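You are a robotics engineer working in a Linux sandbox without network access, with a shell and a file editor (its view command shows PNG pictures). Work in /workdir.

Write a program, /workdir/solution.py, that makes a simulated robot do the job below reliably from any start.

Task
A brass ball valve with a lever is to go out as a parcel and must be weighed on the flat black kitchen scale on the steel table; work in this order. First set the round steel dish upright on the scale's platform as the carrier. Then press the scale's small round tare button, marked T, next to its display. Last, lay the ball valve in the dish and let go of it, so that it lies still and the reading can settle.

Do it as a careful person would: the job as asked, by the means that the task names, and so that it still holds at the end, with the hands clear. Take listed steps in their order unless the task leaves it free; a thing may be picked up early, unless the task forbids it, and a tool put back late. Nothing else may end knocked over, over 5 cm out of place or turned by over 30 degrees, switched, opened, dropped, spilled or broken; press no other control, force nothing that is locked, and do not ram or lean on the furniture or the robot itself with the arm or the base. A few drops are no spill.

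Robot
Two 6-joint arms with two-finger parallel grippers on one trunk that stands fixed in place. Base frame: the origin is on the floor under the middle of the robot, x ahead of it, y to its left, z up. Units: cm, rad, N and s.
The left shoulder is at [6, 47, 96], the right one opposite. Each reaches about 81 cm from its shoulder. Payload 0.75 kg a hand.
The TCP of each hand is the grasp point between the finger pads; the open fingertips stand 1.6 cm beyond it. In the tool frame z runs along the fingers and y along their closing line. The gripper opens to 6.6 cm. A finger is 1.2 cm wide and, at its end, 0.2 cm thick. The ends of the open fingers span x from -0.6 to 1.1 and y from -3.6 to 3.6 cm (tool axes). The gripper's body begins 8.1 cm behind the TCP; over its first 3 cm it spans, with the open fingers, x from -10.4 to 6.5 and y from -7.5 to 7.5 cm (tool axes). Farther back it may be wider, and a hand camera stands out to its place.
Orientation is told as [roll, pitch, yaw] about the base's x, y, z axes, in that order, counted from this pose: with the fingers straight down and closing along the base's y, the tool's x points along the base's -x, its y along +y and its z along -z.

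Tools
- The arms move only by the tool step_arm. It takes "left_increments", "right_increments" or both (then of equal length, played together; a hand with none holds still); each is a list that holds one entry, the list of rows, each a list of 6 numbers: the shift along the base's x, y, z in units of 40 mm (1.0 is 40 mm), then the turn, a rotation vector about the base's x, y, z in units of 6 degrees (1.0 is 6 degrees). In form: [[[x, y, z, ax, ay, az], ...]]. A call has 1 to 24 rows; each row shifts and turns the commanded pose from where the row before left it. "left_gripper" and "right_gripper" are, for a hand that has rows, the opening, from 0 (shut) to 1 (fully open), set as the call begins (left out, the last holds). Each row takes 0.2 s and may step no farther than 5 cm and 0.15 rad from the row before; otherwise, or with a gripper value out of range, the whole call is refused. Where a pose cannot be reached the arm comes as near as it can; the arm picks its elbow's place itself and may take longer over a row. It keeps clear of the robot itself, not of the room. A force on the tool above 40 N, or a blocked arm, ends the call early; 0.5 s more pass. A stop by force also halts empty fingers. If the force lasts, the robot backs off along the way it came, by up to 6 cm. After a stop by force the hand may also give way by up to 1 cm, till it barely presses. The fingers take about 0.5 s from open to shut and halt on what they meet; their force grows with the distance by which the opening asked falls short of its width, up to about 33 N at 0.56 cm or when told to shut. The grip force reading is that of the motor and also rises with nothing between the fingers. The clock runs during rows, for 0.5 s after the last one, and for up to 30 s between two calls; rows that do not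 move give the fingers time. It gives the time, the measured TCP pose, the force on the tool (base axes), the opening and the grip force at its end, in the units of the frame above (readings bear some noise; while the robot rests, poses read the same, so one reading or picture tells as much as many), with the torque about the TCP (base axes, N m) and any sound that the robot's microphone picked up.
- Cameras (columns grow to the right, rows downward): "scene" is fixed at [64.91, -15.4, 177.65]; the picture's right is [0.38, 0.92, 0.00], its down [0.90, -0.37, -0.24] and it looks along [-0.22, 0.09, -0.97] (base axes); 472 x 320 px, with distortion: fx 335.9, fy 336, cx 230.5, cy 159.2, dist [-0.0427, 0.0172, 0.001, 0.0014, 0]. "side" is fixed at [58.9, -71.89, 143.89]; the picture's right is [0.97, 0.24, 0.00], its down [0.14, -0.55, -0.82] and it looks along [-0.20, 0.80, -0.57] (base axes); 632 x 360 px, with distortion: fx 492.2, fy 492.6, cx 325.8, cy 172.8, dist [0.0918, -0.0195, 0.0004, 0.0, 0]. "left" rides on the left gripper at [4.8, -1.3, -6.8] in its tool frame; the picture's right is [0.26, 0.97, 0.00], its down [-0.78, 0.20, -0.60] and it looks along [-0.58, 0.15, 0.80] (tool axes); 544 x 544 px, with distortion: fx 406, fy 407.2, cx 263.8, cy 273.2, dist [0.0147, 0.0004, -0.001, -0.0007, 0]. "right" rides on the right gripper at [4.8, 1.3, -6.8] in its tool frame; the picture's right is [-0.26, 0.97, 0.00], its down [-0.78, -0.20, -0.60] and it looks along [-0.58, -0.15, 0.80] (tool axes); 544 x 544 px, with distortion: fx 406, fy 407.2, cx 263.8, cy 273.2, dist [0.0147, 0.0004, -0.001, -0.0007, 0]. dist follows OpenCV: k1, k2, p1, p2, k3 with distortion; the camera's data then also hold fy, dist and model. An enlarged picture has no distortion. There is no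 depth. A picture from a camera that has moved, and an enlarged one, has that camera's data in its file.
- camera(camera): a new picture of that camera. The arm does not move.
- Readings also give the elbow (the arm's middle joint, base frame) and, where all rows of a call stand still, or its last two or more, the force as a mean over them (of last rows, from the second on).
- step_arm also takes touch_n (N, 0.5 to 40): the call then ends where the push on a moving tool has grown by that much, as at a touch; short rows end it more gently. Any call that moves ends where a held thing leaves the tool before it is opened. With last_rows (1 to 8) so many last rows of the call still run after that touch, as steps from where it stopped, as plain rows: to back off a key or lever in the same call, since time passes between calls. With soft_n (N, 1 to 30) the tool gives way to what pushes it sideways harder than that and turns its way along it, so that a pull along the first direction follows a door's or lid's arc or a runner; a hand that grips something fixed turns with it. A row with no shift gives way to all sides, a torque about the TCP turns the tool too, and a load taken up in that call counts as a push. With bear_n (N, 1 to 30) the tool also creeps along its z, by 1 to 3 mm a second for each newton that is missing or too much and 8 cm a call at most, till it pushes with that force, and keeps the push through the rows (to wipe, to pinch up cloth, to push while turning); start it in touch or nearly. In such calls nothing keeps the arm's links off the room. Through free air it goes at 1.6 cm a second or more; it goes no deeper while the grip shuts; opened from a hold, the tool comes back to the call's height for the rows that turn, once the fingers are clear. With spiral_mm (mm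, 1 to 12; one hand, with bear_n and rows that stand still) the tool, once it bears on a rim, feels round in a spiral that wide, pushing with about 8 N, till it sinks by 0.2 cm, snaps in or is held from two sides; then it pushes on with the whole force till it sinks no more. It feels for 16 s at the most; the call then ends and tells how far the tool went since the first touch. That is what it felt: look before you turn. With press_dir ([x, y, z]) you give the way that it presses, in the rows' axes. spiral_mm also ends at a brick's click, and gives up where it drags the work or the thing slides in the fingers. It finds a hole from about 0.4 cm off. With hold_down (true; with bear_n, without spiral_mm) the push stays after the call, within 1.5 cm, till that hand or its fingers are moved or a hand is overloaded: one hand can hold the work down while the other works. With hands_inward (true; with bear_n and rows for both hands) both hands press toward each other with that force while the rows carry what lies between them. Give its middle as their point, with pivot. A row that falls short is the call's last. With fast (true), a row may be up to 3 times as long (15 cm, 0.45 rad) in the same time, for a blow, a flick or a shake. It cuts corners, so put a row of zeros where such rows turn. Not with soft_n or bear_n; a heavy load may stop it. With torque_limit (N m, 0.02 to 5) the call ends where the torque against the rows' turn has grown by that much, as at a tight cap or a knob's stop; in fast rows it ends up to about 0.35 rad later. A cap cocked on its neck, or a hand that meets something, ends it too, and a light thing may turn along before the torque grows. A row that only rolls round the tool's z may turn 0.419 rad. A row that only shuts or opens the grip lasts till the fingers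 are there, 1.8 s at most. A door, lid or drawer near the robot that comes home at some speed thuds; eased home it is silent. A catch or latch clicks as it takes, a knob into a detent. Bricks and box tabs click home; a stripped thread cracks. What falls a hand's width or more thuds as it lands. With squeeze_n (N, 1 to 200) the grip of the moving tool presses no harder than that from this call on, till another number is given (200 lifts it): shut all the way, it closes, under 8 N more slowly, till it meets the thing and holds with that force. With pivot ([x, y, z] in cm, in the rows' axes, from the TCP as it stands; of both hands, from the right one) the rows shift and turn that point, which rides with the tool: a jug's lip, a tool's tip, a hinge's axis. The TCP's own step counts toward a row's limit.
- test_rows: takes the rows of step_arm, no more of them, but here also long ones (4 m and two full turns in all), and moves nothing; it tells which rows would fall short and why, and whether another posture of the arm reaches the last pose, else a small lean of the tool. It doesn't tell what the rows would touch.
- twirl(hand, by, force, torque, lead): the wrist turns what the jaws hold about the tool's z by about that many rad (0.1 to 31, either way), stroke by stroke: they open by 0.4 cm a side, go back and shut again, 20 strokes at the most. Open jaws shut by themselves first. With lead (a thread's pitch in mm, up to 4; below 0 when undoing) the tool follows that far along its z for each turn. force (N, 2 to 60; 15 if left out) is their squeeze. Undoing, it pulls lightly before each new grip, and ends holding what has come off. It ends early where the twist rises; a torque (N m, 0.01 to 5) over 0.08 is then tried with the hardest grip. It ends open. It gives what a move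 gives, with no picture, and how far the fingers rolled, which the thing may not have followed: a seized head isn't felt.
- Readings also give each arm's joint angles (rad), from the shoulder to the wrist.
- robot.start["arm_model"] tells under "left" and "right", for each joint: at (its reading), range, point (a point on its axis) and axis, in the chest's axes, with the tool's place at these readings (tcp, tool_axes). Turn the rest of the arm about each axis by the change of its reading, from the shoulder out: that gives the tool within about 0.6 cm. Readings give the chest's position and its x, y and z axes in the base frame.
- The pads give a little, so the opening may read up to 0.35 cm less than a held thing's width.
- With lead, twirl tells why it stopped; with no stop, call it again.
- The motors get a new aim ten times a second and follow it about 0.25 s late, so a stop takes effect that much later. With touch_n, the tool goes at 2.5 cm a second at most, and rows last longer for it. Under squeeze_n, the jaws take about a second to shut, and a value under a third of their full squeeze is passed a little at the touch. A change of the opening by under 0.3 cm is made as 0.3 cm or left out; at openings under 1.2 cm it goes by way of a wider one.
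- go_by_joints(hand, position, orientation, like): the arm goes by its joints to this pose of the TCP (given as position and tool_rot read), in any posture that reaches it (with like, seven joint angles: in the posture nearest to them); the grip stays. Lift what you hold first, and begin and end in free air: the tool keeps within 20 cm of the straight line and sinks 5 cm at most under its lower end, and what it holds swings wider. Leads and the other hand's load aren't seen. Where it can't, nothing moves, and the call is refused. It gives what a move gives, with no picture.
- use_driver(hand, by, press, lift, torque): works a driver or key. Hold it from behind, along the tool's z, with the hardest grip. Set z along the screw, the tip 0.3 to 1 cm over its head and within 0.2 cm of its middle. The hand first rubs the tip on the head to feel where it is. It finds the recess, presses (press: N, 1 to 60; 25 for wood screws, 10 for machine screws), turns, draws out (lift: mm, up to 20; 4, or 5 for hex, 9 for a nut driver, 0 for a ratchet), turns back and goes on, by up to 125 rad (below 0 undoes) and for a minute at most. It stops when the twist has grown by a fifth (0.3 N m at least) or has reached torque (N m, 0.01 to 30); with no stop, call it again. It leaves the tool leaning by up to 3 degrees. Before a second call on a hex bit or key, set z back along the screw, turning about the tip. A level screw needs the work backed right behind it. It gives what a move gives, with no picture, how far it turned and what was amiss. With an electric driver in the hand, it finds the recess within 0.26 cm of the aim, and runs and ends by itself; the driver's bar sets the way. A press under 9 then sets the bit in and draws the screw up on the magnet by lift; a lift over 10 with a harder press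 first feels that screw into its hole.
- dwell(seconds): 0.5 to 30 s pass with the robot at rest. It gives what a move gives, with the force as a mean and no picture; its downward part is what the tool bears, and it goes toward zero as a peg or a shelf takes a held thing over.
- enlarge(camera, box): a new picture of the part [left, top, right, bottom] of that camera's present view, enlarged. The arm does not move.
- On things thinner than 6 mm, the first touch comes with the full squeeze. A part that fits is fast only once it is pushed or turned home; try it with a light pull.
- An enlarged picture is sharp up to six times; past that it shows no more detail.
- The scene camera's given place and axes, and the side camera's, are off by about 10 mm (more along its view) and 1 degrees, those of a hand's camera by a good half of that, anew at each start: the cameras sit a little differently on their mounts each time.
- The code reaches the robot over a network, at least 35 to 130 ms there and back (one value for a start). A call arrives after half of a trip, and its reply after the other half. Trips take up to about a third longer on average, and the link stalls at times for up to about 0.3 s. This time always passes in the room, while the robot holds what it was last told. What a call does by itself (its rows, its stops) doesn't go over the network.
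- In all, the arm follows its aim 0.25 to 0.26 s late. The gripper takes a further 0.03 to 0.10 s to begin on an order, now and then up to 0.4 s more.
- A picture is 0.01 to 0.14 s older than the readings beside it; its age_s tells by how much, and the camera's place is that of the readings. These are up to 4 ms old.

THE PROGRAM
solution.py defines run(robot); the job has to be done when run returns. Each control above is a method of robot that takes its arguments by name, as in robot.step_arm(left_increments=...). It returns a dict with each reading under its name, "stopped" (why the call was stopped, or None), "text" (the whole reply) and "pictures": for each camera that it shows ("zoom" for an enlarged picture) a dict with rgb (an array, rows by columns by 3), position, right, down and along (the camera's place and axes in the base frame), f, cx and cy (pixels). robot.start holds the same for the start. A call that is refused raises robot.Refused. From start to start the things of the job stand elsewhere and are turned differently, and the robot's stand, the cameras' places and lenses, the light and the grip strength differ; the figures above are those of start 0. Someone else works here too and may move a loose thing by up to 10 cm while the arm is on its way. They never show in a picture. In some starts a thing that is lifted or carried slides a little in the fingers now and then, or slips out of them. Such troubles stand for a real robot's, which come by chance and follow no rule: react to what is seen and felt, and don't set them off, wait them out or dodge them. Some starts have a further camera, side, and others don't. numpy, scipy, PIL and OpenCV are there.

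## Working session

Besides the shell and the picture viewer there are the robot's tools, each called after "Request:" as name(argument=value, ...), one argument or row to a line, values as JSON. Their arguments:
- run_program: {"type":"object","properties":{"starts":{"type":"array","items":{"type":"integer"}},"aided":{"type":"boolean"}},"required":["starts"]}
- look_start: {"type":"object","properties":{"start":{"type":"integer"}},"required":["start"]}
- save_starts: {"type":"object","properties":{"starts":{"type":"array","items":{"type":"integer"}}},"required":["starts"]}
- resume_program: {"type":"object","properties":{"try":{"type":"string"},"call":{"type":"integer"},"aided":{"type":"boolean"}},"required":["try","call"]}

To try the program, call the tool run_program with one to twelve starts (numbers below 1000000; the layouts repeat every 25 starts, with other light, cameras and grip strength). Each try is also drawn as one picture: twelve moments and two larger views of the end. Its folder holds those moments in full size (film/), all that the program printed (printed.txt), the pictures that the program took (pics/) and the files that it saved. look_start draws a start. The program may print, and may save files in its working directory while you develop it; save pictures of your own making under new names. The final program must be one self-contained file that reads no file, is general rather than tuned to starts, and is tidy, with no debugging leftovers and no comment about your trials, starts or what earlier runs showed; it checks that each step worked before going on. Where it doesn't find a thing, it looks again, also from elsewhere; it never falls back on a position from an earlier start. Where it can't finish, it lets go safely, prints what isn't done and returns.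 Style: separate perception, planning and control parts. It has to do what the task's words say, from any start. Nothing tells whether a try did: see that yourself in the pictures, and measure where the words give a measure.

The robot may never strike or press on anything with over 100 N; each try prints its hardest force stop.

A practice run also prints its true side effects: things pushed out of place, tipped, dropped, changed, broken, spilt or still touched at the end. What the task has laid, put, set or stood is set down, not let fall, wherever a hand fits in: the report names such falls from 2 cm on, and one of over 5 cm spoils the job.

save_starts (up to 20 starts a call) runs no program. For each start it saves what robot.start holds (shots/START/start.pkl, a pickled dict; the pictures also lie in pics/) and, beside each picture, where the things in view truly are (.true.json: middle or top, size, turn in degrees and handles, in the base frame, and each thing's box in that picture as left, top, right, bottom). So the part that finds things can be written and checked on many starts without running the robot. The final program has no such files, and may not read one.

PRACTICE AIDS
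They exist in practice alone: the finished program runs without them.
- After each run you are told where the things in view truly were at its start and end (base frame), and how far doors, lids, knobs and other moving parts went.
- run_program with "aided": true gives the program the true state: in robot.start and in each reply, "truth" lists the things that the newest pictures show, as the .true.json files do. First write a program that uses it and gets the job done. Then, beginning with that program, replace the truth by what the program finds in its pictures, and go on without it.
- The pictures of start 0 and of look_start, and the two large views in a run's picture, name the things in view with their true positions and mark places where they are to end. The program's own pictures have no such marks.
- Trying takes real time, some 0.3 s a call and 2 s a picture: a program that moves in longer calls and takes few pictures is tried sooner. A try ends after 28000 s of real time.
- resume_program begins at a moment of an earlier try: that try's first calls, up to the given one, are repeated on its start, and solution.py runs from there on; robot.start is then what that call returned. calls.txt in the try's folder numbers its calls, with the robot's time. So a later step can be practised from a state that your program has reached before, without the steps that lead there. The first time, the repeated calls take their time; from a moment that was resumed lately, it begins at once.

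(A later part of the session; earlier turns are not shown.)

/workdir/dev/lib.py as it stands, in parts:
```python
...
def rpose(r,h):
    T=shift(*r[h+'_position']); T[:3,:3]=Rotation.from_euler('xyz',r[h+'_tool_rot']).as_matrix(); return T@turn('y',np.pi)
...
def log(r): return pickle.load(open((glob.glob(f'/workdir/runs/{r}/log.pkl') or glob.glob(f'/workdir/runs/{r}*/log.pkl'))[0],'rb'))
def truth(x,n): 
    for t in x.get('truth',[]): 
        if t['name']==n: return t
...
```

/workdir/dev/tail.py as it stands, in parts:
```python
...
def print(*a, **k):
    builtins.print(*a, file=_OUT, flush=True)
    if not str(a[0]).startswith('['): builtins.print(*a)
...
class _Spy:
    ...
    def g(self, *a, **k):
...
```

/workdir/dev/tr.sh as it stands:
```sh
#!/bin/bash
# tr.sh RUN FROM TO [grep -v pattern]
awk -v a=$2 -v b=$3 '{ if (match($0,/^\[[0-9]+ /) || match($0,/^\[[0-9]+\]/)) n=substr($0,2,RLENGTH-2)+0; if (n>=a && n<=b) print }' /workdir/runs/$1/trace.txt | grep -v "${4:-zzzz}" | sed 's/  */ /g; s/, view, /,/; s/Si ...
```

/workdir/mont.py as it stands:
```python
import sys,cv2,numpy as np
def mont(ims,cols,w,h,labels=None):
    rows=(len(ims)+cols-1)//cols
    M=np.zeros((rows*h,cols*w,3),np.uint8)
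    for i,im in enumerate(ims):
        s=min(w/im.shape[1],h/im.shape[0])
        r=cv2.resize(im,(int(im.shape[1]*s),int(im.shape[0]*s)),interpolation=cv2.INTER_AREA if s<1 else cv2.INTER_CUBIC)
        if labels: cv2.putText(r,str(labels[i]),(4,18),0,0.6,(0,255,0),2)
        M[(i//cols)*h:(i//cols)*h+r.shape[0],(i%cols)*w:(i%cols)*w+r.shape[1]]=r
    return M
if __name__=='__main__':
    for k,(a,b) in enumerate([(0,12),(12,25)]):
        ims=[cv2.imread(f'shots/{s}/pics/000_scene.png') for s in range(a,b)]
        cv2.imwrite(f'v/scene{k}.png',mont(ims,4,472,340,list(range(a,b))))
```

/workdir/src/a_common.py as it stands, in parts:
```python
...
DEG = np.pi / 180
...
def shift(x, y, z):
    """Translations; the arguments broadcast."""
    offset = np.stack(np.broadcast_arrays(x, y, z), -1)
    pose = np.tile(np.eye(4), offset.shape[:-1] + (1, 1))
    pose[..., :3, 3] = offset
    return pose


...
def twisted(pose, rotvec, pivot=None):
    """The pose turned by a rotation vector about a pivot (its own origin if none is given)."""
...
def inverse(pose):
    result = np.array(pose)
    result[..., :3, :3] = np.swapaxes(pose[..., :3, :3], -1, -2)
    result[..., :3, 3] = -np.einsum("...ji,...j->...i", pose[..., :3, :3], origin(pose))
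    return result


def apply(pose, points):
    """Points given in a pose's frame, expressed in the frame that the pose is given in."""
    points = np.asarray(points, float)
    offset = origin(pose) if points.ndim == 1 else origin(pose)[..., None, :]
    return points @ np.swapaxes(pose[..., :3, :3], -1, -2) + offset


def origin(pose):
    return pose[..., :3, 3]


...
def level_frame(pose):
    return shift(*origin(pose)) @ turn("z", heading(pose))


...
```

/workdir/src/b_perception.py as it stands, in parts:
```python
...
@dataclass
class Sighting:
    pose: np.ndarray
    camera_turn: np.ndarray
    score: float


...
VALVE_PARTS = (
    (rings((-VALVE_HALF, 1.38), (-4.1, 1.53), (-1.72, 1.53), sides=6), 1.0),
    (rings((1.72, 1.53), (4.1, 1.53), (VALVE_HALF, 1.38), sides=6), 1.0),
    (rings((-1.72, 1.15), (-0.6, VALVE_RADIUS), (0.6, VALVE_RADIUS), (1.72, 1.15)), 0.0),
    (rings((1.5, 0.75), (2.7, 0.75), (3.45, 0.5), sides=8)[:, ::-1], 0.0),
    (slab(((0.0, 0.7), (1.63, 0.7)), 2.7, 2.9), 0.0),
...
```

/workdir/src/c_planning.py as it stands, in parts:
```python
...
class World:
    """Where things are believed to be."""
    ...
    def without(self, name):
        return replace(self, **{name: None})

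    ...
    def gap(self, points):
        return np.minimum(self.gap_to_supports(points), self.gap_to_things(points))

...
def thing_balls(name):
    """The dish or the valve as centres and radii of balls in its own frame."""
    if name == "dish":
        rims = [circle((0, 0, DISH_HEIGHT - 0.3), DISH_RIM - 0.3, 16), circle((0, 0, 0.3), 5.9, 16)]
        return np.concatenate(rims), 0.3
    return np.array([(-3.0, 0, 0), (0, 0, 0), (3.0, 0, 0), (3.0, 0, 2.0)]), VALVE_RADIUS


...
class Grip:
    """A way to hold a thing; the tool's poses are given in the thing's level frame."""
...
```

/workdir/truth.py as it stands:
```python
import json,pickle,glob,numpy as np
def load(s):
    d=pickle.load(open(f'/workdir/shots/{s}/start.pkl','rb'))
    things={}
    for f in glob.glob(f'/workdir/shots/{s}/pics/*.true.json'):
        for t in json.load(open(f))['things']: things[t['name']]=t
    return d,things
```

```bash
cd /workdir; for s in 301 302 303 304 305 306; do echo == $s; grep -E "sight\(dish|follow\(dish|FORCED|Setback|> take\(.*dish" runs/024_start$s/trace.txt | awk '/FORCED SLIP dish|held thing left/{f=1} f' | head -8 | sed 's/  */ /g; s/, view, /,/; s/Sighting//; s/cam \[0. 0. 0.\] //; s/ [0-9]*s\]/]/' | cut -c1-230; done
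```

```text
== 301
 FORCED SLIP dish 3.2 beside, w 0.00
Setback: forced slip
[36] sight(dish,False, None) -> ([48.01 1.44 86.15] yaw -90 tilt 11 cam [ 0. -0. -0.] score 0.90) (0.1s) | true [47.8, 1.2, 88.0] yaw 72.0 tilt 14
[38] sight(dish,True, None) -> ([47.55 1.16 86.66] yaw -90 tilt 11 cam [-2.39 0.16 0.1 ] score 0.79) (0.3s) | true [47.8, 1.2, 88.0] yaw 72.0 tilt 14
[38] > take(left, Grip(dish at [-4.49 -4.7 4.25] lean 11 askew 0 open 4.2))
[41] follow(dish, left) -> [0.14 0.1 0. ] yaw 0 tilt 0 (0.2s) [47.69 1.26 86.43] yaw -90 tilt 11| true [47.8, 1.2, 88.0] yaw 72.0 tilt 14
[43] follow(dish, left) -> [-0.21 -0.09 0. ] yaw 0 tilt 0 (0.2s) [47.49 1.17 86.6 ] yaw -90 tilt 11| true [47.8, 1.2, 88.0] yaw 72.0 tilt 14
[62] sight(dish,False, None) -> ([54.11 13.47 86.8 ] yaw 0 tilt 0 score 0.76) (0.1s) | true [54.0, 13.5, 88.9] yaw 91.0 tilt 0
== 302
Setback: the left arm was held up: stopped in row 14 (left hand): the held thing left the tool; the commanded pose is now the measured one
[33] sight(dish,False, None) -> ([44.89 5.23 84.97] yaw 0 tilt 0 cam [ 0. 0. -0.] score 0.96) (0.5s) | true [44.9, 5.4, 87.1] yaw -119.0 tilt 0
[35] sight(dish,True, None) -> ([44.72 5.7 85.04] yaw 0 tilt 0 cam [ 0.99 -0.15 -0.05] score 0.78) (0.3s) | true [44.9, 5.4, 87.1] yaw -119.0 tilt 0
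[35] > take(left, Grip(dish at [-6.85 1.47 3.35] lean 15 askew -0 open 4.2))
[38] follow(dish, left) -> [ 0.11 -0.23 0. ] yaw 0 tilt 0 (0.2s) [44.84 5.47 85.17] yaw 0 tilt 0| true [44.9, 5.4, 87.1] yaw -119.0 tilt 0
[40] follow(dish, left) -> [0.05 0.08 0. ] yaw 0 tilt 0 (0.2s) [44.89 5.55 85.12] yaw 0 tilt 0| true [44.9, 5.4, 87.1] yaw -119.0 tilt 0
Setback: the left arm was held up: stopped in row 8 (left hand): the held thing left the tool; the commanded pose is now the measured one
[50] sight(dish,False, None) -> ([44.17 8.77 86.15] yaw -90 tilt 12 cam [-0. -0. 0.] score 0.77) (0.1s) | true [44.2, 8.3, 87.1] yaw -131.0 tilt 0
== 303
 FORCED SLIP dish 2.8 beside, w 0.00
Setback: forced slip
[61] sight(dish,False, None) -> ([45.88 -2.23 86.12] yaw -125 tilt 11 cam [-0. 0. 0.] score 0.73) (0.1s) | true [45.5, -2.5, 88.2] yaw 16.0 tilt 16
[63] sight(dish,True, None) -> ([45.82 -2.91 86.2 ] yaw -122 tilt 12 cam [-4.21 1.55 -0.06] score 0.74) (0.3s) | true [45.5, -2.5, 88.2] yaw 16.0 tilt 16
[63] > take(left, Grip(dish at [-1.42 -6.67 3.72] lean 16 askew 0 open 4.2))
[66] follow(dish, left) -> [-0.04 0.77 0. ] yaw 0 tilt 0 (0.2s) [45.78 -2.14 86.64] yaw -122 tilt 12| true [45.5, -2.5, 88.2] yaw 16.0 tilt 16
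[68] follow(dish, left) -> [-0.1 0.02 0. ] yaw 0 tilt 0 (0.3s) [45.69 -2.12 86.82] yaw -122 tilt 12| true [45.5, -2.5, 88.2] yaw 16.0 tilt 16
[86] sight(dish,False, None) -> ([59.37 7.82 86.74] yaw 0 tilt 0 score 0.79) (0.1s) | true [59.2, 7.6, 88.9] yaw 29.0 tilt 0
== 304
 FORCED SLIP dish 1.2 beside, w 0.00
Setback: forced slip
[59] sight(dish,False, None) -> ([45.32 2.13 85.89] yaw -90 tilt 14 cam [-0. -0. 0.] score 0.71) (0.2s) | true [44.5, 0.8, 88.4] yaw -2.0 tilt 19
[61] sight(dish,True, None) -> ([45.69 0.93 86.3 ] yaw -90 tilt 14 cam [-4.1 1.33 0.32] score 0.73) (0.5s) | true [44.5, 0.8, 88.4] yaw -2.0 tilt 19
[61] > take(left, Grip(dish at [-5.71 -2.1 4.66] lean 32 askew 0 open 4.2))
[65] follow(dish, left) -> [0.73 0.8 0. ] yaw 0 tilt 0 (0.3s) [46.42 1.73 86.19] yaw -90 tilt 14| true [44.5, 0.8, 88.4] yaw -2.0 tilt 19
[67] follow(dish, left) RAISED | true [44.5, 0.8, 88.4] yaw -2.0 tilt 19
Setback: the dish is not where it was seen
== 305
 FORCED SLIP dish 1.9 beside, w 0.00
Setback: forced slip
[73] sight(dish,False, None) -> ([44.13 1.85 86.37] yaw -91 tilt 13 cam [ 0. -0. -0.] score 0.81) (0.2s) | true [44.2, 1.4, 88.1] yaw 69.0 tilt 15
[75] sight(dish,True, None) -> ([44.04 1.59 86.79] yaw -91 tilt 11 cam [-3.27 0.33 -0. ] score 0.86) (0.4s) | true [44.2, 1.4, 88.1] yaw 69.0 tilt 15
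[75] > take(left, Grip(dish at [-4.45 -4.7 4.29] lean 11 askew 0 open 4.2))
[78] follow(dish, left) -> [0.23 0.41 0. ] yaw 0 tilt 0 (0.3s) [44.27 2. 86.45] yaw -91 tilt 11| true [44.2, 1.4, 88.1] yaw 69.0 tilt 15
[80] follow(dish, left) -> [-0.09 0.05 0. ] yaw 0 tilt 0 (0.4s) [44.18 2.05 86.61] yaw -91 tilt 11| true [44.2, 1.4, 88.1] yaw 69.0 tilt 15
[100] sight(dish,False, None) -> ([49.85 13.48 86.82] yaw 0 tilt 0 cam [-0. 0. 0.] score 0.79) (0.2s) | true [49.9, 13.2, 88.9] yaw 81.0 tilt 0
== 306
 FORCED SLIP dish 0.6 beside, w 0.00
Setback: forced slip
[45] sight(dish,False, None) -> ([52.26 4.78 86.74] yaw -90 tilt 15 cam [ 0. 0. -0.] score 0.81) (0.2s) | true [52.6, 4.7, 88.2] yaw 139.0 tilt 17
[47] sight(dish,True, None) -> ([52.37 3.99 86.87] yaw -90 tilt 13 cam [-3.57 0.02 0.05] score 0.74) (0.2s) | true [52.6, 4.7, 88.2] yaw 139.0 tilt 17
[47] > take(left, Grip(dish at [-5.78 -2.1 4.57] lean 31 askew 0 open 4.2))
[51] follow(dish, left) -> [-0.6 0.56 0. ] yaw 0 tilt 0 (0.2s) [51.77 4.55 86.14] yaw -90 tilt 13| true [52.6, 4.7, 88.2] yaw 139.0 tilt 17
[53] follow(dish, left) -> [0.44 0.14 0. ] yaw 0 tilt 0 (0.2s) [52.21 4.69 85.9 ] yaw -90 tilt 13| true [52.6, 4.7, 88.2] yaw 139.0 tilt 17
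[68] sight(dish,False, None) -> ([53.62 15.31 86.95] yaw 0 tilt 0 score 0.79) (0.1s) | true [54.0, 15.7, 88.9] yaw 148.0 tilt 0
```

```bash
cd /workdir; W=230 dev/tr.sh 024_start305 140 160; W=230 dev/tr.sh 024_start304 108 224 "move\|opening\|scale" | grep -E "dish|Setback"
```

```text
[140] move(2..[ 29. -33. 110.] yaw 180, 3.00, inf) -> None right err [-0.15 0.06 -0.01] F [1.8, 2.3, -6.4] w 4.97
[141] opening right 6.6 w 6.54 
[142] sight(scale,False, None) -> ([48. 13.08 87.08] yaw -0 cam [-0. 0. -0.] score 0.96) | true [48.0, 13.0, 85.9] yaw -90.0
[142] sight(dish,False, None) -> ([49.85 13.47 86.82] yaw 0 cam [ 0. -0. 0.] score 0.78) | true [49.9, 13.2, 88.9] yaw 81.0
[142] sight(valve,False, None) -> ([34.07 -3.21 86.7 ] yaw -58 score 0.94) | true [34.3, -3.4, 87.2] yaw -60.0
[142] plan_handling(valve (False, None)) -> Transfer(left Grip(valve at [-2.77 0. 0.63] lean 7 askew 0 open 6.6) to [49.85 13.47 89.82] yaw -40 final True cost 0.2) (0.7s)
[142] > inspect(left, valve)
[143] move(2..[30.79 2.05 97.15] yaw 119 tilt 10, 3.00, inf) -> None left err [-0.08 0.01 0.2 ] F [-10.5, 18.2, -4.8] w 6.61
[144] sight(valve,True, None) -> ([34.59 -2.65 86.63] yaw -59 cam [ 0.73 -0.12 0.87] score 0.97) | true [34.3, -3.4, 87.2] yaw -60.0
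[144] plan_handling(valve (False, 'left')) -> Transfer(left Grip(valve at [-2.77 0. 0.63] lean 7 askew 0 open 6.6) to [49.85 13.47 89.82] yaw -40 final True cost 0.2) (0.6s)
[144] > take(left, Grip(valve at [-2.77 0. 0.63] lean 7 askew 0 open 6.6))
[145] move(2..[32.86 0.25 94.01] yaw 121 tilt 7, 3.00, inf) -> None left err [ 0.01 0.14 -0.07] F [-12.9, 21.6, -4.7] w 6.61
[146] follow(valve, left) -> [-0.05 -0.27 0. ] yaw 0 [34.54 -2.92 86.69] yaw -60| true [34.3, -3.4, 87.2] yaw -60.0
[147] move(1..[33.01 -0.29 90.36] yaw 120 tilt 7, 0.80, inf) -> None left err [-0.05 -0.07 0.09] F [1.3, -1.2, 5.8] w 6.61
[148] follow(valve, left) -> [ 0.03 -0.04 0. ] yaw 0 [34.57 -2.96 86.8 ] yaw -60| true [34.3, -3.4, 87.2] yaw -60.0
[149] move(1..[33.18 -0.56 87.43] yaw 120 tilt 7, 0.80, 0.45) -> None left err [ 0.01 -0.03 -0.09] F [0.5, -1.9, 5.7] w 6.61
[150] opening left 0.0 w 2.55 | true [34.3, -3.4, 87.2] yaw -60.0
[151] move(1..[33.18 -0.56 89.93] yaw 120 tilt 7, 0.70) -> None left err [ 0.03 0.13 -0.17] F [-1.3, 0.3, -12.0] w 2.55| true [34.4, -3.3, 89.7] yaw -60.0
[151] > put(left, Grip(valve at [-2.77 0. 0.63] lean 7 askew 0 open 6.6), [49.85 13.47 89.82] yaw -40, True)
[152] move(1..[37.16 4.73 92.49] yaw 127 tilt 7, 1.60) -> None left err [-0.12 -0.06 0.12] F [15.0, -21.0, -3.4] w 2.55| true [38.6, 2.0, 92.6] yaw -53.0 tilt 1
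 !! heard 154 thud
 FORCED SLIP valve 2.2 beside, w 0.00
Setback: forced slip
[156] opening left 5.0 w 5.00 | true [56.3, 6.0, 1.6] yaw -18.0 tilt 105
[157] move(1..[36.75 5.3 99.9 ] yaw 127 tilt 7, 1.00) -> None left err [ 0.09 -0.08 -0.11] F [0.6, -0.1, -8.5] w 5.00
[157] > survey()
[158] move(2..[ 29. 33. 110.] yaw 180, 3.00, inf) -> None left err [ 0.03 -0.01 -0.09] F [12.0, -7.9, 5.6] w 5.00
[159] opening left 6.6 w 6.61 
[160] sight(scale,False, None) -> ([48. 13.08 87.08] yaw -0 cam [-0. 0. 0.] score 0.96) | true [48.0, 13.0, 85.9] yaw -90.0
[160] sight(dish,False, None) -> ([49.85 13.47 86.82] yaw 0 cam [ 0. -0. 0.] score 0.78) | true [49.9, 13.2, 88.9] yaw 81.0
[160] sight(valve,False, None) -> None | true [56.3, 6.0, 1.6] yaw -18.0 tilt 105
[115] sight(dish,False, None) -> ([55.43 11.8 86.26] yaw 0 cam [ 0. -0. 0.] score 0.88) | true [54.7, 11.1, 88.9] yaw 23.0
[142] sight(dish,False, None) -> ([55.43 11.8 86.26] yaw 0 cam [-0. 0. -0.] score 0.88) | true [54.7, 11.1, 88.9] yaw 23.0
Setback: the left arm was held up: stopped in row 5 (left hand): the held thing left the tool; the commanded pose is now the measured one
[160] sight(dish,False, None) -> ([55.43 11.8 86.26] yaw 0 cam [-0. -0. -0.] score 0.88) | true [54.7, 11.1, 88.9] yaw 23.0
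[173] follow(dish, left, 2..[55.78 11.02 94.08] yaw -21 tilt 74) RAISED | true [58.0, 15.1, 88.9] yaw 24.0
Setback: the dish is not where it was seen
[190] sight(dish,False, None) -> ([54.88 9.83 86.28] yaw 0 cam [-0. 0. 0.] score 0.92) | true [54.1, 9.1, 88.9] yaw -2.0
[201] follow(dish, left, 2..[55.68 9.19 94.07] yaw -30 tilt 74) -> [-0.28 -0.26 0. ] yaw 0 [54.6 9.57 86.4 ] yaw 0| true [54.1, 9.1, 88.9] yaw -2.0
[222] sight(dish,False, None) -> ([54.94 9.89 86.29] yaw 0 cam [ 0. -0. -0.] score 0.90) | true [54.1, 9.2, 88.9] yaw -3.0
```

```bash
cd /workdir; W=210 dev/tr.sh 024_start304 160 204 "scale,"; python - <<'EOF'
exec(open('/workdir/dev/lib.py').read())
L=log('024_start304')
for n in range(168,192):
    x=L[n-1][1]; t=truth(x,'steel parts dish'); v=truth(x,'ball valve')
    print(n,L[n-1][0],x['state']['left_position'],x['state']['left_contact_force'],t and t['centre'],v and v['centre'])
EOF
```

```text
[160] sight(dish,False, None) -> ([55.43 11.8 86.26] yaw 0 cam [-0. -0. -0.] score 0.88) | true [54.7, 11.1, 88.9] yaw 23.0
[160] sight(valve,False, None) -> ([38.36 -2.38 86.16] yaw -23 tilt 88 score 0.79) | true [37.2, -3.5, 86.6] yaw -27.0 tilt 105
[160] plan_handling(valve (False, None)) -> Transfer(left Grip(valve at [-2.93 0. 0.65] lean 21 askew 0 open 6.6) to [56.28 11.5 89.26] yaw -20 final True cost 0.3) (0.5s)
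[160] > inspect(left, valve)
[161] move(2..[33.75 3.91 97.01] yaw 123 tilt 15, 3.00, inf) -> None left err [-0.04 -0.01 0.26] F [-8.9, 14.6, -3.9] w 6.56
[162] sight(valve,True, None) -> ([38.72 -2.19 86.25] yaw -28 tilt 73 cam [ 0.72 -0.14 0.89] score 0.91) | true [37.2, -3.5, 86.6] yaw -27.0 tilt 105
[162] plan_handling(valve (False, 'left')) -> Transfer(left Grip(valve at [-2.93 0. 0.65] lean 21 askew 0 open 6.6) to [56.28 11.5 89.26] yaw -20 final True cost 0.3) (0.5s)
[162] > take(left, Grip(valve at [-2.93 0. 0.65] lean 21 askew 0 open 6.6))
[163] move(2..[34.53 0. 93.37] yaw 152 tilt 21, 3.00, inf) -> None left err [ 0.08 0.17 -0.22] F [-8.2, 17.9, -2.1] w 6.56
[164] follow(valve, left) -> [ 0.12 -0.32 0. ] yaw 0 [38.84 -2.51 86.31] yaw -28 tilt 74| true [37.2, -3.5, 86.6] yaw -27.0 tilt 105
[165] move(1..[35.54 -0.76 89.87] yaw 152 tilt 21, 0.80, inf) -> None left err [ 0.02 -0.25 0.08] F [-5.2, 9.6, 1.7] w 6.56
[166] follow(valve, left) -> [-0.18 -0.02 0. ] yaw 0 [38.66 -2.53 86.31] yaw -28 tilt 74| true [37.2, -3.5, 86.6] yaw -27.0 tilt 105
[167] move(1..[36.07 -1.17 86.96] yaw 152 tilt 21, 0.80, 0.45) -> None left err [ 0.03 0.21 -0.14] F [1.0, -3.0, 5.5] w 6.56
[168] opening left 0.0 w 2.62 | true [37.3, -3.3, 86.6] yaw -30.0 tilt 109
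[169] move(1..[36.07 -1.17 89.46] yaw 152 tilt 21, 0.70) -> None left err [-0.09 -0.02 0.22] F [7.0, -13.2, -6.6] w 2.56| true [37.2, -3.4, 88.5] yaw -28.0 tilt 113
[169] > put(left, Grip(valve at [-2.93 0. 0.65] lean 21 askew 0 open 6.6), [56.28 11.5 89.26] yaw -20, True)
[170] move(2..[53.52 12.5 94.56] yaw 160 tilt 21, 1.60, 0.70) -> None left err [-0.48 -0.44 0.16] F [-20.4, 13.1, -4.2] w 2.56| true [54.6, 10.3, 93.0] yaw -22.0 tilt 112
[173] follow(dish, left, 2..[55.78 11.02 94.08] yaw -21 tilt 74) RAISED | true [58.0, 15.1, 88.9] yaw 24.0
Setback: the dish is not where it was seen
[173] > set_down(left, Grip(valve at [-2.93 0. 0.65] lean 21 askew 0 open 6.6), [36.07 -1.17 86.96] yaw 152 tilt 21)
[174] move(2..[36.07 -1.17 89.46] yaw 152 tilt 21, 1.60, inf) -> None left err [0.49 0.38 0.15] F [-8.1, 16.1, 0.2] w 2.56| true [37.8, -3.0, 88.4] yaw -27.0 tilt 116
[184] feel_down([36.07 -1.17 85.46] yaw 152 tilt 21, 0.60) -> None [36.02 -1.34 86.48] yaw 152 tilt 22 F [-0.3, -6.4, 14.3] w 2.56
[186] opening left 5.0 w 4.96 | true [37.5, -3.6, 86.6] yaw -28.0 tilt 105
[187] move(1..[34.56 -0.38 92.93] yaw 152 tilt 21, 1.00) -> None left err [ 0.33 0.29 -0.35] F [1.5, -1.0, -7.8] w 4.96
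[187] > survey()
[188] move(2..[ 29. 33. 110.] yaw 180, 3.00, inf) -> None left err [-0.03 0.08 -0.03] F [0.2, -2.4, -7.0] w 4.96
[189] opening left 6.6 w 6.56 
[190] sight(dish,False, None) -> ([54.88 9.83 86.28] yaw 0 cam [-0. 0. 0.] score 0.92) | true [54.1, 9.1, 88.9] yaw -2.0
[190] sight(valve,False, None) -> ([38.7 -2.42 86.16] yaw -24 tilt 86 score 0.77) | true [37.5, -3.6, 86.6] yaw -28.0 tilt 105
[190] plan_handling(valve (False, None)) -> Transfer(left Grip(valve at [-2.93 0. 0.65] lean 21 askew 0 open 6.6) to [55.66 9.38 89.28] yaw -30 final True cost 0.3) (0.6s)
[190] > inspect(left, valve)
[191] move(2..[34.06 3.85 97.01] yaw 124 tilt 15, 3.00, inf) -> None left err [ 0.01 -0.1 -0.19] F [-8.4, 14.7, -2.0] w 6.56
[192] sight(valve,True, None) -> ([38.98 -2.22 86.21] yaw -29 tilt 73 cam [ 0.99 -0.11 0.79] score 0.91) | true [37.5, -3.6, 86.6] yaw -28.0 tilt 105
[192] plan_handling(valve (False, 'left')) -> Transfer(left Grip(valve at [-2.93 0. 0.65] lean 21 askew 0 open 6.6) to [55.66 9.38 89.28] yaw -30 final True cost 0.3) (0.5s)
[192] > take(left, Grip(valve at [-2.93 0. 0.65] lean 21 askew 0 open 6.6))
[193] move(2..[34.85 0.07 93.33] yaw 151 tilt 21, 3.00, inf) -> None left err [ 0.02 -0.17 0.1 ] F [-7.8, 17.6, -2.8] w 6.56
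[194] follow(valve, left) -> [ 0.16 -0.34 0. ] yaw 0 [39.14 -2.56 86.27] yaw -29 tilt 74| true [37.5, -3.6, 86.6] yaw -28.0 tilt 105
[195] move(1..[35.87 -0.75 89.83] yaw 151 tilt 21, 0.80, inf) -> None left err [0.12 0.2 0. ] F [-9.5, 16.1, -0.6] w 6.56
[196] follow(valve, left) -> [-0.25 0.01 0. ] yaw 0 [38.89 -2.55 86.29] yaw -29 tilt 74| true [37.5, -3.6, 86.6] yaw -28.0 tilt 105
[197] move(1..[36.34 -1.11 86.94] yaw 151 tilt 21, 0.80, 0.45) -> None left err [-0.08 0.15 0.01] F [1.8, -2.1, 4.9] w 6.56
[198] opening left 0.0 w 2.72 | true [37.6, -3.5, 86.6] yaw -31.0 tilt 106
[199] move(1..[36.34 -1.11 89.44] yaw 151 tilt 21, 0.70) -> None left err [-0.15 0.08 0.06] F [0.4, -1.2, -11.1] w 2.56| true [37.6, -3.4, 88.6] yaw -29.0 tilt 115
[199] > put(left, Grip(valve at [-2.93 0. 0.65] lean 21 askew 0 open 6.6), [55.66 9.38 89.28] yaw -30, True)
[200] move(2..[53.12 10.85 94.58] yaw 150 tilt 21, 1.60, 0.70) -> None left err [ 0.02 -0.2 0.15] F [-19.6, 16.3, -6.5] w 2.56| true [54.9, 8.4, 93.7] yaw -30.0 tilt 117
[201] follow(dish, left, 2..[55.68 9.19 94.07] yaw -30 tilt 74) -> [-0.28 -0.26 0. ] yaw 0 [54.6 9.57 86.4 ] yaw 0| true [54.1, 9.1, 88.9] yaw -2.0
[201] > set_down(left, Grip(valve at [-2.93 0. 0.65] lean 21 askew 0 open 6.6), [52.84 10.59 89.93] yaw 150 tilt 21)
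168 step_arm [36.04, -0.91, 86.49] [-5.6, 8.0, 1.6] [54.7, 11.1, 88.9] [37.3, -3.3, 86.6]
169 step_arm [35.98, -1.19, 89.68] [7.0, -13.2, -6.6] [54.7, 11.1, 88.9] [37.2, -3.4, 88.5]
170 step_arm [53.04, 12.06, 94.72] [-20.4, 13.1, -4.2] [58.0, 15.1, 88.9] [54.6, 10.3, 93.0]
171 camera [53.04, 12.06, 94.72] [-20.4, 13.1, -4.2] [58.0, 15.1, 88.9] [54.6, 10.3, 93.0]
172 camera [53.04, 12.06, 94.72] [-20.4, 13.1, -4.2] [58.0, 15.1, 88.9] [54.6, 10.3, 93.0]
173 camera [53.04, 12.06, 94.72] [-20.4, 13.1, -4.2] [58.0, 15.1, 88.9] [54.6, 10.4, 93.0]
174 step_arm [36.56, -0.79, 89.61] [-8.1, 16.1, 0.2] [54.1, 9.1, 88.9] [37.8, -3.0, 88.4]
175 step_arm [36.36, -1.03, 89.46] [-7.5, 16.4, 0.6] [54.1, 9.1, 88.9] [37.6, -3.3, 88.3]
176 step_arm [36.05, -1.21, 88.95] [1.0, -1.6, 5.8] [54.1, 9.1, 88.9] [37.3, -3.5, 88.1]
177 step_arm [35.98, -1.22, 88.53] [0.8, 0.5, 5.9] [54.1, 9.1, 88.9] [37.3, -3.5, 87.8]
178 step_arm [35.95, -1.23, 88.17] [0.4, -1.4, 7.1] [54.1, 9.1, 88.9] [37.2, -3.5, 87.6]
179 step_arm [35.94, -1.28, 87.77] [-1.3, 4.5, 4.9] [54.1, 9.1, 88.9] [37.2, -3.6, 87.4]
180 step_arm [35.92, -1.27, 87.42] [-2.3, 1.9, 5.7] [54.1, 9.1, 88.9] [37.2, -3.6, 87.2]
181 step_arm [35.94, -1.33, 87.06] [0.3, -2.5, 5.3] [54.1, 9.1, 88.9] [37.2, -3.6, 87.0]
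182 step_arm [35.93, -1.28, 86.7] [-0.3, -2.9, 6.4] [54.1, 9.1, 88.9] [37.2, -3.6, 86.8]
183 step_arm [35.92, -1.26, 86.46] [1.7, -10.0, 13.0] [54.1, 9.1, 88.9] [37.2, -3.5, 86.7]
184 step_arm [36.02, -1.34, 86.48] [-0.3, -6.4, 14.3] [54.1, 9.1, 88.9] [37.2, -3.6, 86.8]
185 step_arm [35.99, -1.36, 86.45] [-2.7, 2.4, 0.7] [54.1, 9.1, 88.9] [37.2, -3.6, 86.7]
186 step_arm [36.16, -1.26, 86.48] [-3.0, 5.4, -1.3] [54.1, 9.1, 88.9] [37.5, -3.6, 86.6]
187 step_arm [34.89, -0.09, 92.58] [1.5, -1.0, -7.8] [54.1, 9.1, 88.9] [37.5, -3.6, 86.6]
188 step_arm [28.97, 33.08, 109.97] [0.2, -2.4, -7.0] [54.1, 9.1, 88.9] [37.5, -3.6, 86.6]
189 step_arm [28.96, 33.11, 110.09] [2.3, -2.8, -4.7] [54.1, 9.1, 88.9] [37.5, -3.6, 86.6]
190 camera [28.96, 33.11, 110.09] [2.3, -2.8, -4.7] [54.1, 9.1, 88.9] [37.5, -3.6, 86.6]
191 step_arm [34.07, 3.75, 96.82] [-8.4, 14.7, -2.0] [54.1, 9.1, 88.9] [37.5, -3.6, 86.6]
```

```bash
cd /workdir; cat > dev/t_304.py <<'EOF'
exec(open('/workdir/dev/lib.py').read())
L=log('024_start304')
for n in (170,174,200):
    x0=L[n-2][1]; x=L[n-1][1]; w=World(**x['world']); g=Grip(**x['load'])
    aim=x0['aim']['left'] ; rows=np.array(x['args']['left_increments'][0])
    P=rpose(x0['state'],'left'); out=[]
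    T=twisted(P,x['skew']['left']); o=w.without('valve'); balls,rad=thing_balls('valve')
    print('call',n,'rows',len(rows),'dish',origin(w.dish))
    for r in rows:
        T=shift(*(r[:3]*4))@twisted(T,r[3:]*6*DEG)
        F=T@inverse(g.hold)
        real=F@inverse(level_frame(w.valve))@w.valve
        print('  ',origin(F),'gap model %.1f'%(o.gap(apply(F,balls))-rad).min(),'gap as it lies %.1f'%(o.gap(apply(real,balls))-rad).min(),'parts %.1f'%o.gap(apply(real,np.concatenate([p for p,_ in VALVE_PARTS]))).min())
    for m in (n-1,n): print('  true',truth(L[m-1][1],'ball valve'),truth(L[m-1][1],'ball valve lever'))
EOF
python dev/t_304.py | cut -c1-330
```

```text
call 170 rows 20 dish [55.43 11.8  86.26]
   [39.1  -1.59 88.81] gap model 2.6 gap as it lies 2.1 parts 2.6
   [39.67 -1.04 89.09] gap model 2.9 gap as it lies 2.4 parts 2.9
   [40.3  -0.43 89.4 ] gap model 3.2 gap as it lies 2.7 parts 3.2
   [41.02  0.28 89.77] gap model 3.0 gap as it lies 3.0 parts 3.0
   [41.86  1.1  90.19] gap model 2.9 gap as it lies 2.9 parts 2.8
   [42.81  2.02 90.67] gap model 3.0 gap as it lies 3.0 parts 2.9
   [43.86  3.05 91.21] gap model 3.3 gap as it lies 3.3 parts 3.4
   [44.99  4.15 91.79] gap model 2.9 gap as it lies 2.9 parts 3.0
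   [46.37  5.06 92.95] gap model 2.0 gap as it lies 2.0 parts 2.0
   [47.57  6.24 93.59] gap model 1.6 gap as it lies 1.6 parts 2.0
   [48.75  7.4  94.23] gap model 2.0 gap as it lies 1.7 parts 2.0
   [49.88  8.51 94.84] gap model 2.6 gap as it lies 2.0 parts 2.6
   [50.92  9.54 95.41] gap model 3.1 gap as it lies 2.9 parts 3.1
   [52.09 10.16 92.88] gap model 0.9 gap as it lies 0.9 parts 0.9
   [53.27 10.5  92.59] gap model 1.3 gap as it lies 1.3 parts 1.1
   [54.21 10.9  92.28] gap model 1.8 gap as it lies 1.7 parts 1.4
   [55.02 11.25 92.01] gap model 2.4 gap as it lies 1.6 parts 1.4
   [55.74 11.56 91.77] gap model 2.2 gap as it lies 1.5 parts 1.2
   [56.31 11.96 91.48] gap model 1.7 gap as it lies 1.3 parts 1.1
   [56.31 11.96 91.48] gap model 1.7 gap as it lies 1.3 parts 1.1
  true {'name': 'ball valve', 'centre': [37.2, -3.4, 88.5], 'size': [8.5, 3.4, 4.4], 'yaw': -28.0, 'tilt': 113, 'foot_top_z': [84.3, 92.7]} {'name': 'ball valve lever', 'centre': [36.8, -5.8, 86.8], 'handles': [[37.8, -6.6, 86.0]], 'moves': 'turns', 'axis': [0.6, 0.69, 0.39], 'pivot': [35.8, -5.0, 87.6], 'now': 0.0, 'shut_open':
  true {'name': 'ball valve', 'centre': [54.6, 10.3, 93.0], 'size': [8.5, 3.4, 4.4], 'yaw': -22.0, 'tilt': 112, 'foot_top_z': [88.4, 97.7]} {'name': 'ball valve lever', 'centre': [54.2, 8.1, 91.1], 'handles': [[55.1, 7.5, 90.1]], 'moves': 'turns', 'axis': [0.6, 0.7, 0.38], 'pivot': [53.3, 8.7, 92.2], 'now': -0.0, 'shut_open': [9
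call 174 rows 19 dish [55.43 11.8  86.26]
   [54.75 10.47 96.4 ] gap model 5.1 gap as it lies 4.4 parts 4.5
   [54.04 10.08 96.43] gap model 4.7 gap as it lies 4.3 parts 4.5
   [53.23  9.63 96.46] gap model 4.4 gap as it lies 4.2 parts 4.4
   [52.29  9.12 96.5 ] gap model 4.2 gap as it lies 4.1 parts 4.3
   [51.11  8.64 96.48] gap model 4.1 gap as it lies 3.9 parts 4.3
   [49.88  7.96 96.55] gap model 4.3 gap as it lies 3.9 parts 4.3
   [48.52  7.22 96.63] gap model 4.5 gap as it lies 4.1 parts 4.5
   [47.43  5.97 93.61] gap model 1.6 gap as it lies 1.6 parts 2.0
   [46.21  4.8  92.9 ] gap model 2.0 gap as it lies 2.0 parts 2.0
   [45.    3.63 92.19] gap model 3.2 gap as it lies 3.2 parts 3.3
   [43.82  2.5  91.5 ] gap model 3.7 gap as it lies 3.7 parts 3.7
   [42.72  1.45 90.86] gap model 3.3 gap as it lies 3.3 parts 3.3
   [41.72  0.49 90.28] gap model 3.3 gap as it lies 3.3 parts 3.3
   [41.02 -0.66 90.29] gap model 4.1 gap as it lies 3.6 parts 4.0
   [40.26 -1.39 89.85] gap model 3.7 gap as it lies 3.2 parts 3.7
   [39.6  -2.02 89.47] gap model 3.4 gap as it lies 2.8 parts 3.4
   [39.02 -2.57 89.14] gap model 3.0 gap as it lies 2.5 parts 3.0
   [38.48 -3.09 88.83] gap model 2.7 gap as it lies 2.2 parts 2.7
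   [38.48 -3.09 88.83] gap model 2.7 gap as it lies 2.2 parts 2.7
  true {'name': 'ball valve', 'centre': [54.6, 10.4, 93.0], 'size': [8.5, 3.4, 4.4], 'yaw': -22.0, 'tilt': 112, 'foot_top_z': [88.4, 97.7]} {'name': 'ball valve lever', 'centre': [54.2, 8.1, 91.1], 'handles': [[55.1, 7.5, 90.1]], 'moves': 'turns', 'axis': [0.6, 0.7, 0.38], 'pivot': [53.3, 8.7, 92.2], 'now': -0.0, 'shut_open': [9
  true {'name': 'ball valve', 'centre': [37.8, -3.0, 88.4], 'size': [8.5, 3.4, 4.4], 'yaw': -27.0, 'tilt': 116, 'foot_top_z': [84.3, 92.5]} {'name': 'ball valve lever', 'centre': [37.5, -5.4, 86.7], 'handles': [[38.5, -6.2, 85.9]], 'moves': 'turns', 'axis': [0.58, 0.69, 0.43], 'pivot': [36.5, -4.6, 87.4], 'now': -0.0, 'shut_open
call 200 rows 20 dish [54.88  9.83 86.28]
   [38.95 -1.67 88.71] gap model 2.5 gap as it lies 2.0 parts 2.5
   [39.4  -1.18 89.14] gap model 3.0 gap as it lies 2.4 parts 2.9
   [39.91 -0.63 89.62] gap model 3.5 gap as it lies 2.9 parts 3.4
   [40.49  0.   90.17] gap model 3.6 gap as it lies 3.5 parts 3.6
   [41.15  0.73 90.81] gap model 3.6 gap as it lies 3.6 parts 3.6
   [41.91  1.55 91.54] gap model 3.9 gap as it lies 3.9 parts 3.9
   [42.75  2.46 92.36] gap model 4.4 gap as it lies 4.4 parts 4.5
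   [43.83  3.18 93.78] gap model 3.9 gap as it lies 3.9 parts 3.9
   [44.77  4.22 94.72] gap model 3.6 gap as it lies 3.6 parts 3.7
   [45.73  5.27 95.67] gap model 3.7 gap as it lies 3.7 parts 4.1
   [47.06  6.04 93.52] gap model 1.1 gap as it lies 1.1 parts 1.4
   [48.55  6.69 93.14] gap model 0.9 gap as it lies 0.3 parts 0.9
   [49.93  7.3  92.8 ] gap model 0.7 gap as it lies -0.1 parts 0.5
   [51.17  7.85 92.49] gap model 0.5 gap as it lies 0.2 parts 0.2
   [52.26  8.33 92.22] gap model 0.9 gap as it lies 0.7 parts 0.6
   [53.21  8.75 91.99] gap model 1.5 gap as it lies 1.2 parts 0.9
   [54.04  9.12 91.78] gap model 2.1 gap as it lies 1.4 parts 1.1
   [54.78  9.44 91.6 ] gap model 2.3 gap as it lies 1.5 parts 1.2
   [55.46  9.75 91.43] gap model 1.9 gap as it lies 1.4 parts 1.1
   [55.46  9.75 91.43] gap model 1.9 gap as it lies 1.4 parts 1.1
  true {'name': 'ball valve', 'centre': [37.6, -3.4, 88.6], 'size': [8.5, 3.4, 4.4], 'yaw': -29.0, 'tilt': 115, 'foot_top_z': [84.9, 92.2]} {'name': 'ball valve lever', 'centre': [37.4, -6.0, 87.1], 'handles': [[38.5, -6.9, 86.5]], 'moves': 'turns', 'axis': [0.55, 0.72, 0.43], 'pivot': [36.3, -5.0, 87.6], 'now': 0.0, 'shut_open'
  true {'name': 'ball valve', 'centre': [54.9, 8.4, 93.7], 'size': [8.5, 3.4, 4.4], 'yaw': -30.0, 'tilt': 117, 'foot_top_z': [90.0, 97.5]} {'name': 'ball valve lever', 'centre': [54.7, 6.0, 92.1], 'handles': [[55.7, 5.1, 91.5]], 'moves': 'turns', 'axis': [0.57, 0.68, 0.45], 'pivot': [53.6, 6.9, 92.7], 'now': 0.0, 'shut_open': [9
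```

```bash
cd /workdir; cat > dev/t_droop.py <<'EOF'
exec(open('/workdir/dev/lib.py').read())
for r in sys.argv[1:]:
  for p in sorted(glob.glob(f'/workdir/runs/{r}*/log.pkl')):
    L=pickle.load(open(p,'rb')); seg=[]; segs=[]
    for nm,x in L:
        g=x.get('load')
        if g and g['name']=='valve' and nm=='step_arm':
            t=truth(x,'ball valve'); lv=truth(x,'ball valve lever')
            h='left' if 'left_increments' in x['args'] else 'right'
            if t and x['state'][h+'_gripper_width']<3.9 and x['state'][h+'_gripper_width']>1: seg.append((x['n'],h,rpose(x['state'],h),t,lv,g,x['state'][h+'_gripper_width'],x['state'][h+'_gripper_force']))
        elif not g and seg: segs.append(seg); seg=[]
    for seg in segs:
        n0,h,P0,t0,l0,g,w,F=seg[0]
        k=int(np.argmax([s[2][2,3] for s in seg])); n,_,P,t,lv,_,w,F=seg[k]
        rise=P[2,3]-P0[2,3]
        if rise<2: continue
        d=np.array(t0['centre'])-origin(P0)
        ld='%.1f'%(rise-(lv['handles'][0][2]-l0['handles'][0][2])) if lv and l0 else '-'
        print(p.split('/')[3][:12],n0,h[0],'at %.1f lean %.0f'%(g['take'][0,3],np.arccos(-g['take'][2,2])/DEG),'tilt',t0.get('tilt'),t.get('tilt'),'w %.2f F %.0f'%(w,F),'drop c %.1f'%(rise-(t['centre'][2]-t0['centre'][2])),'lever',ld)
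EOF
python dev/t_droop.py 012 013 014 015 016 018 023 024 > v/droop.txt; wc -l v/droop.txt; awk '{ if ($9+0>30) print }' v/droop.txt; echo; awk '{ if ($9+0<=30 && ($10+0>4)) print }' v/droop.txt; echo; awk '{ if ($9+0<=30) print $5, $10, $17 }' v/droop.txt | sort -n | awk '{printf "%s/%s/%s  ", $1,$2,$3}'
```

```text
118 v/droop.txt
012_start119 142 l at -2.7 lean 0 tilt 68 68 w 2.57 F 32 drop c 0.0 lever -0.1
015_start139 138 l at -2.9 lean 28 tilt 93 117 w 2.55 F 33 drop c 1.9 lever 4.6
015_start139 187 l at -2.9 lean 28 tilt 107 115 w 2.55 F 34 drop c 1.9 lever 2.4
015_start139 266 l at -2.9 lean 28 tilt 107 117 w 2.55 F 27 drop c 0.9 lever 2.1
015_start142 178 l at -2.7 lean 0 tilt 110 113 w 2.57 F 33 drop c 0.1 lever 0.3
015_start143 141 l at -3.0 lean 14 tilt 110 110 w 2.59 F 23 drop c 0.3 lever 0.6
015_start144 125 l at -2.7 lean 0 tilt 106 106 w 2.57 F 33 drop c 0.1 lever 0.1
015_start145 137 l at -3.2 lean 49 tilt 115 115 w 2.57 F 28 drop c 0.0 lever 0.1
015_start146 158 l at -3.1 lean 35 tilt 120 120 w 2.55 F 33 drop c 0.0 lever 0.0
016_start127 112 l at -2.9 lean 14 tilt 109 115 w 2.55 F 29 drop c 0.8 lever 1.8
016_start128 180 l at -2.9 lean 28 tilt 111 119 w 2.55 F 33 drop c 0.4 lever 0.9
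016_start128 252 l at -3.2 lean 0 tilt 108 109 w 2.60 F 33 drop c 0.0 lever 0.0
016_start128 278 l at -3.1 lean 35 tilt 115 116 w 2.55 F 33 drop c -0.1 lever -0.0
016_start131 155 l at -2.9 lean 14 tilt 108 108 w 2.67 F 32 drop c 0.1 lever 0.1
016_start145 157 l at -3.1 lean 35 tilt 112 116 w 2.55 F 28 drop c 0.3 lever 0.8
024_start302 118 l at -3.2 lean 42 tilt 62 61 w 2.55 F 33 drop c 0.3 lever 0.6
024_start303 158 l at -3.1 lean 35 tilt 115 118 w 2.57 F 24 drop c 0.4 lever 0.9
024_start304 168 l at -2.9 lean 21 tilt 109 112 w 2.56 F 21 drop c 1.8 lever 3.8
024_start304 198 l at -2.9 lean 21 tilt 106 117 w 2.56 F 24 drop c 0.8 lever 2.2

014_start101 108 l at -2.9 lean 14 tilt 6 8 w 2.55 F 33 drop c 1.9 lever 2.1
014_start101 129 l at -2.8 lean 7 tilt 6 5 w 2.35 F 33 drop c -0.1 lever -0.1
014_start123 88 r at 4.2 lean 56 tilt 1 7 w 2.55 F 26 drop c 0.5 lever 0.2
014_start23 108 l at -0.1 lean 28 tilt 0 8 w 1.37 F 27 drop c 2.8 lever 2.8
015_start143 124 l at -3.1 lean 7 tilt 4 99 w 3.28 F 0 drop c 9.8 lever 13.5
015_start145 119 l at -3.2 lean 42 tilt 0 99 w 3.26 F 0 drop c 8.7 lever 12.2
016_start128 132 r at -3.3 lean 56 tilt 3 105 w 3.25 F 0 drop c 7.1 lever 10.8
016_start134 133 r at 3.1 lean 35 tilt 0 8 w 1.19 F 32 drop c 2.6 lever 2.7
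016_start145 138 l at -3.2 lean 42 tilt 0 105 w 3.28 F 0 drop c 8.5 lever 12.3
018_start211 130 r at -3.2 lean 49 tilt 0 6 w 2.57 F 21 drop c -0.0 lever 0.4
024_start303 140 l at -3.1 lean 35 tilt 0 105 w 3.28 F 0 drop c 6.4 lever 10.2
024_start305 150 l at -2.8 lean 7 tilt 0 127 w 3.25 F 0 drop c 22.7 lever 27.3
024_start306 121 l at -2.9 lean 14 tilt 0 25 w 3.26 F 0 drop c 5.8 lever 6.8
024_start306 140 l at -0.1 lean 28 tilt 17 19 w 2.98 F 33 drop c 0.0 lever 0.1

-3.3/1/0.2  -3.3/105/7.1  -3.3/3/0.3  -3.3/4/-0.7  -3.3/4/-1.2  -3.2/0/0.0  -3.2/0/0.8  -3.2/1/-0.0  -3.2/1/-0.1  -3.2/1/-0.1  -3.2/1/-0.3  -3.2/1/0.1  -3.2/1/0.1  -3.2/1/0.3  -3.2/1/0.3  -3.2/1/0.3  -3.2/1/0.5  -3.2/105/8.5  -3.2/2/-0.5  -3.2/2/-0.6  -3.2/2/0.1  -3.2/2/0.2  -3.2/3/0.4  -3.2/6/-0.0  -3.2/99/8.7  -3.1/0/-0.3  -3.1/0/0.0  -3.1/1/-0.1  -3.1/1/-0.3  -3.1/105/6.4  -3.1/2/0.2  -3.1/2/0.4  -3.1/99/9.8  -3.0/0/-0.1  -2.9/0/-0.0  -2.9/0/6.0  -2.9/1/-0.0  -2.9/1/0.2  -2.9/2/-0.0  -2.9/25/5.8  -2.9/8/1.9  -2.8/0/-0.0  -2.8/127/22.7  -2.8/5/-0.1  -2.7/0/-0.1  -2.7/0/6.4  -2.7/1/-0.1  -2.7/4/-0.0  -0.2/0/0.0  -0.2/1/-0.0  -0.2/1/-0.1  -0.2/1/0.0  -0.1/0/-0.1  -0.1/0/-0.1  -0.1/1/-0.1  -0.1/1/-0.1  -0.1/1/-0.2  -0.1/1/-0.2  -0.1/1/0.0  -0.1/1/0.0  -0.1/1/0.1  -0.1/1/0.1  -0.1/1/0.1  -0.1/1/0.2  -0.1/19/0.0  -0.1/2/-0.3  -0.1/8/2.8  0.0/0/-0.1  0.0/0/6.7  0.0/1/-0.0  0.0/1/-0.0  0.0/1/-0.0  0.0/1/-0.1  0.0/1/-0.4  0.0/1/-0.5  0.0/2/0.1  0.1/1/-0.0  0.1/1/0.0  0.1/2/10.6  3.1/1/-0.0  3.1/1/-0.0  3.1/1/-0.2  3.1/1/0.0  3.1/8/2.6  3.2/0/-0.1  3.2/0/-0.5  3.2/1/-0.0  3.2/1/-0.1  3.2/1/-0.4  3.2/1/-0.5  3.2/1/-0.5  3.2/1/0.1  3.2/1/0.5  3.2/2/-0.5  3.2/4/0.2  3.2/4/0.5  3.3/1/0.0  4.2/2/0.1  4.2/7/0.5  
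```

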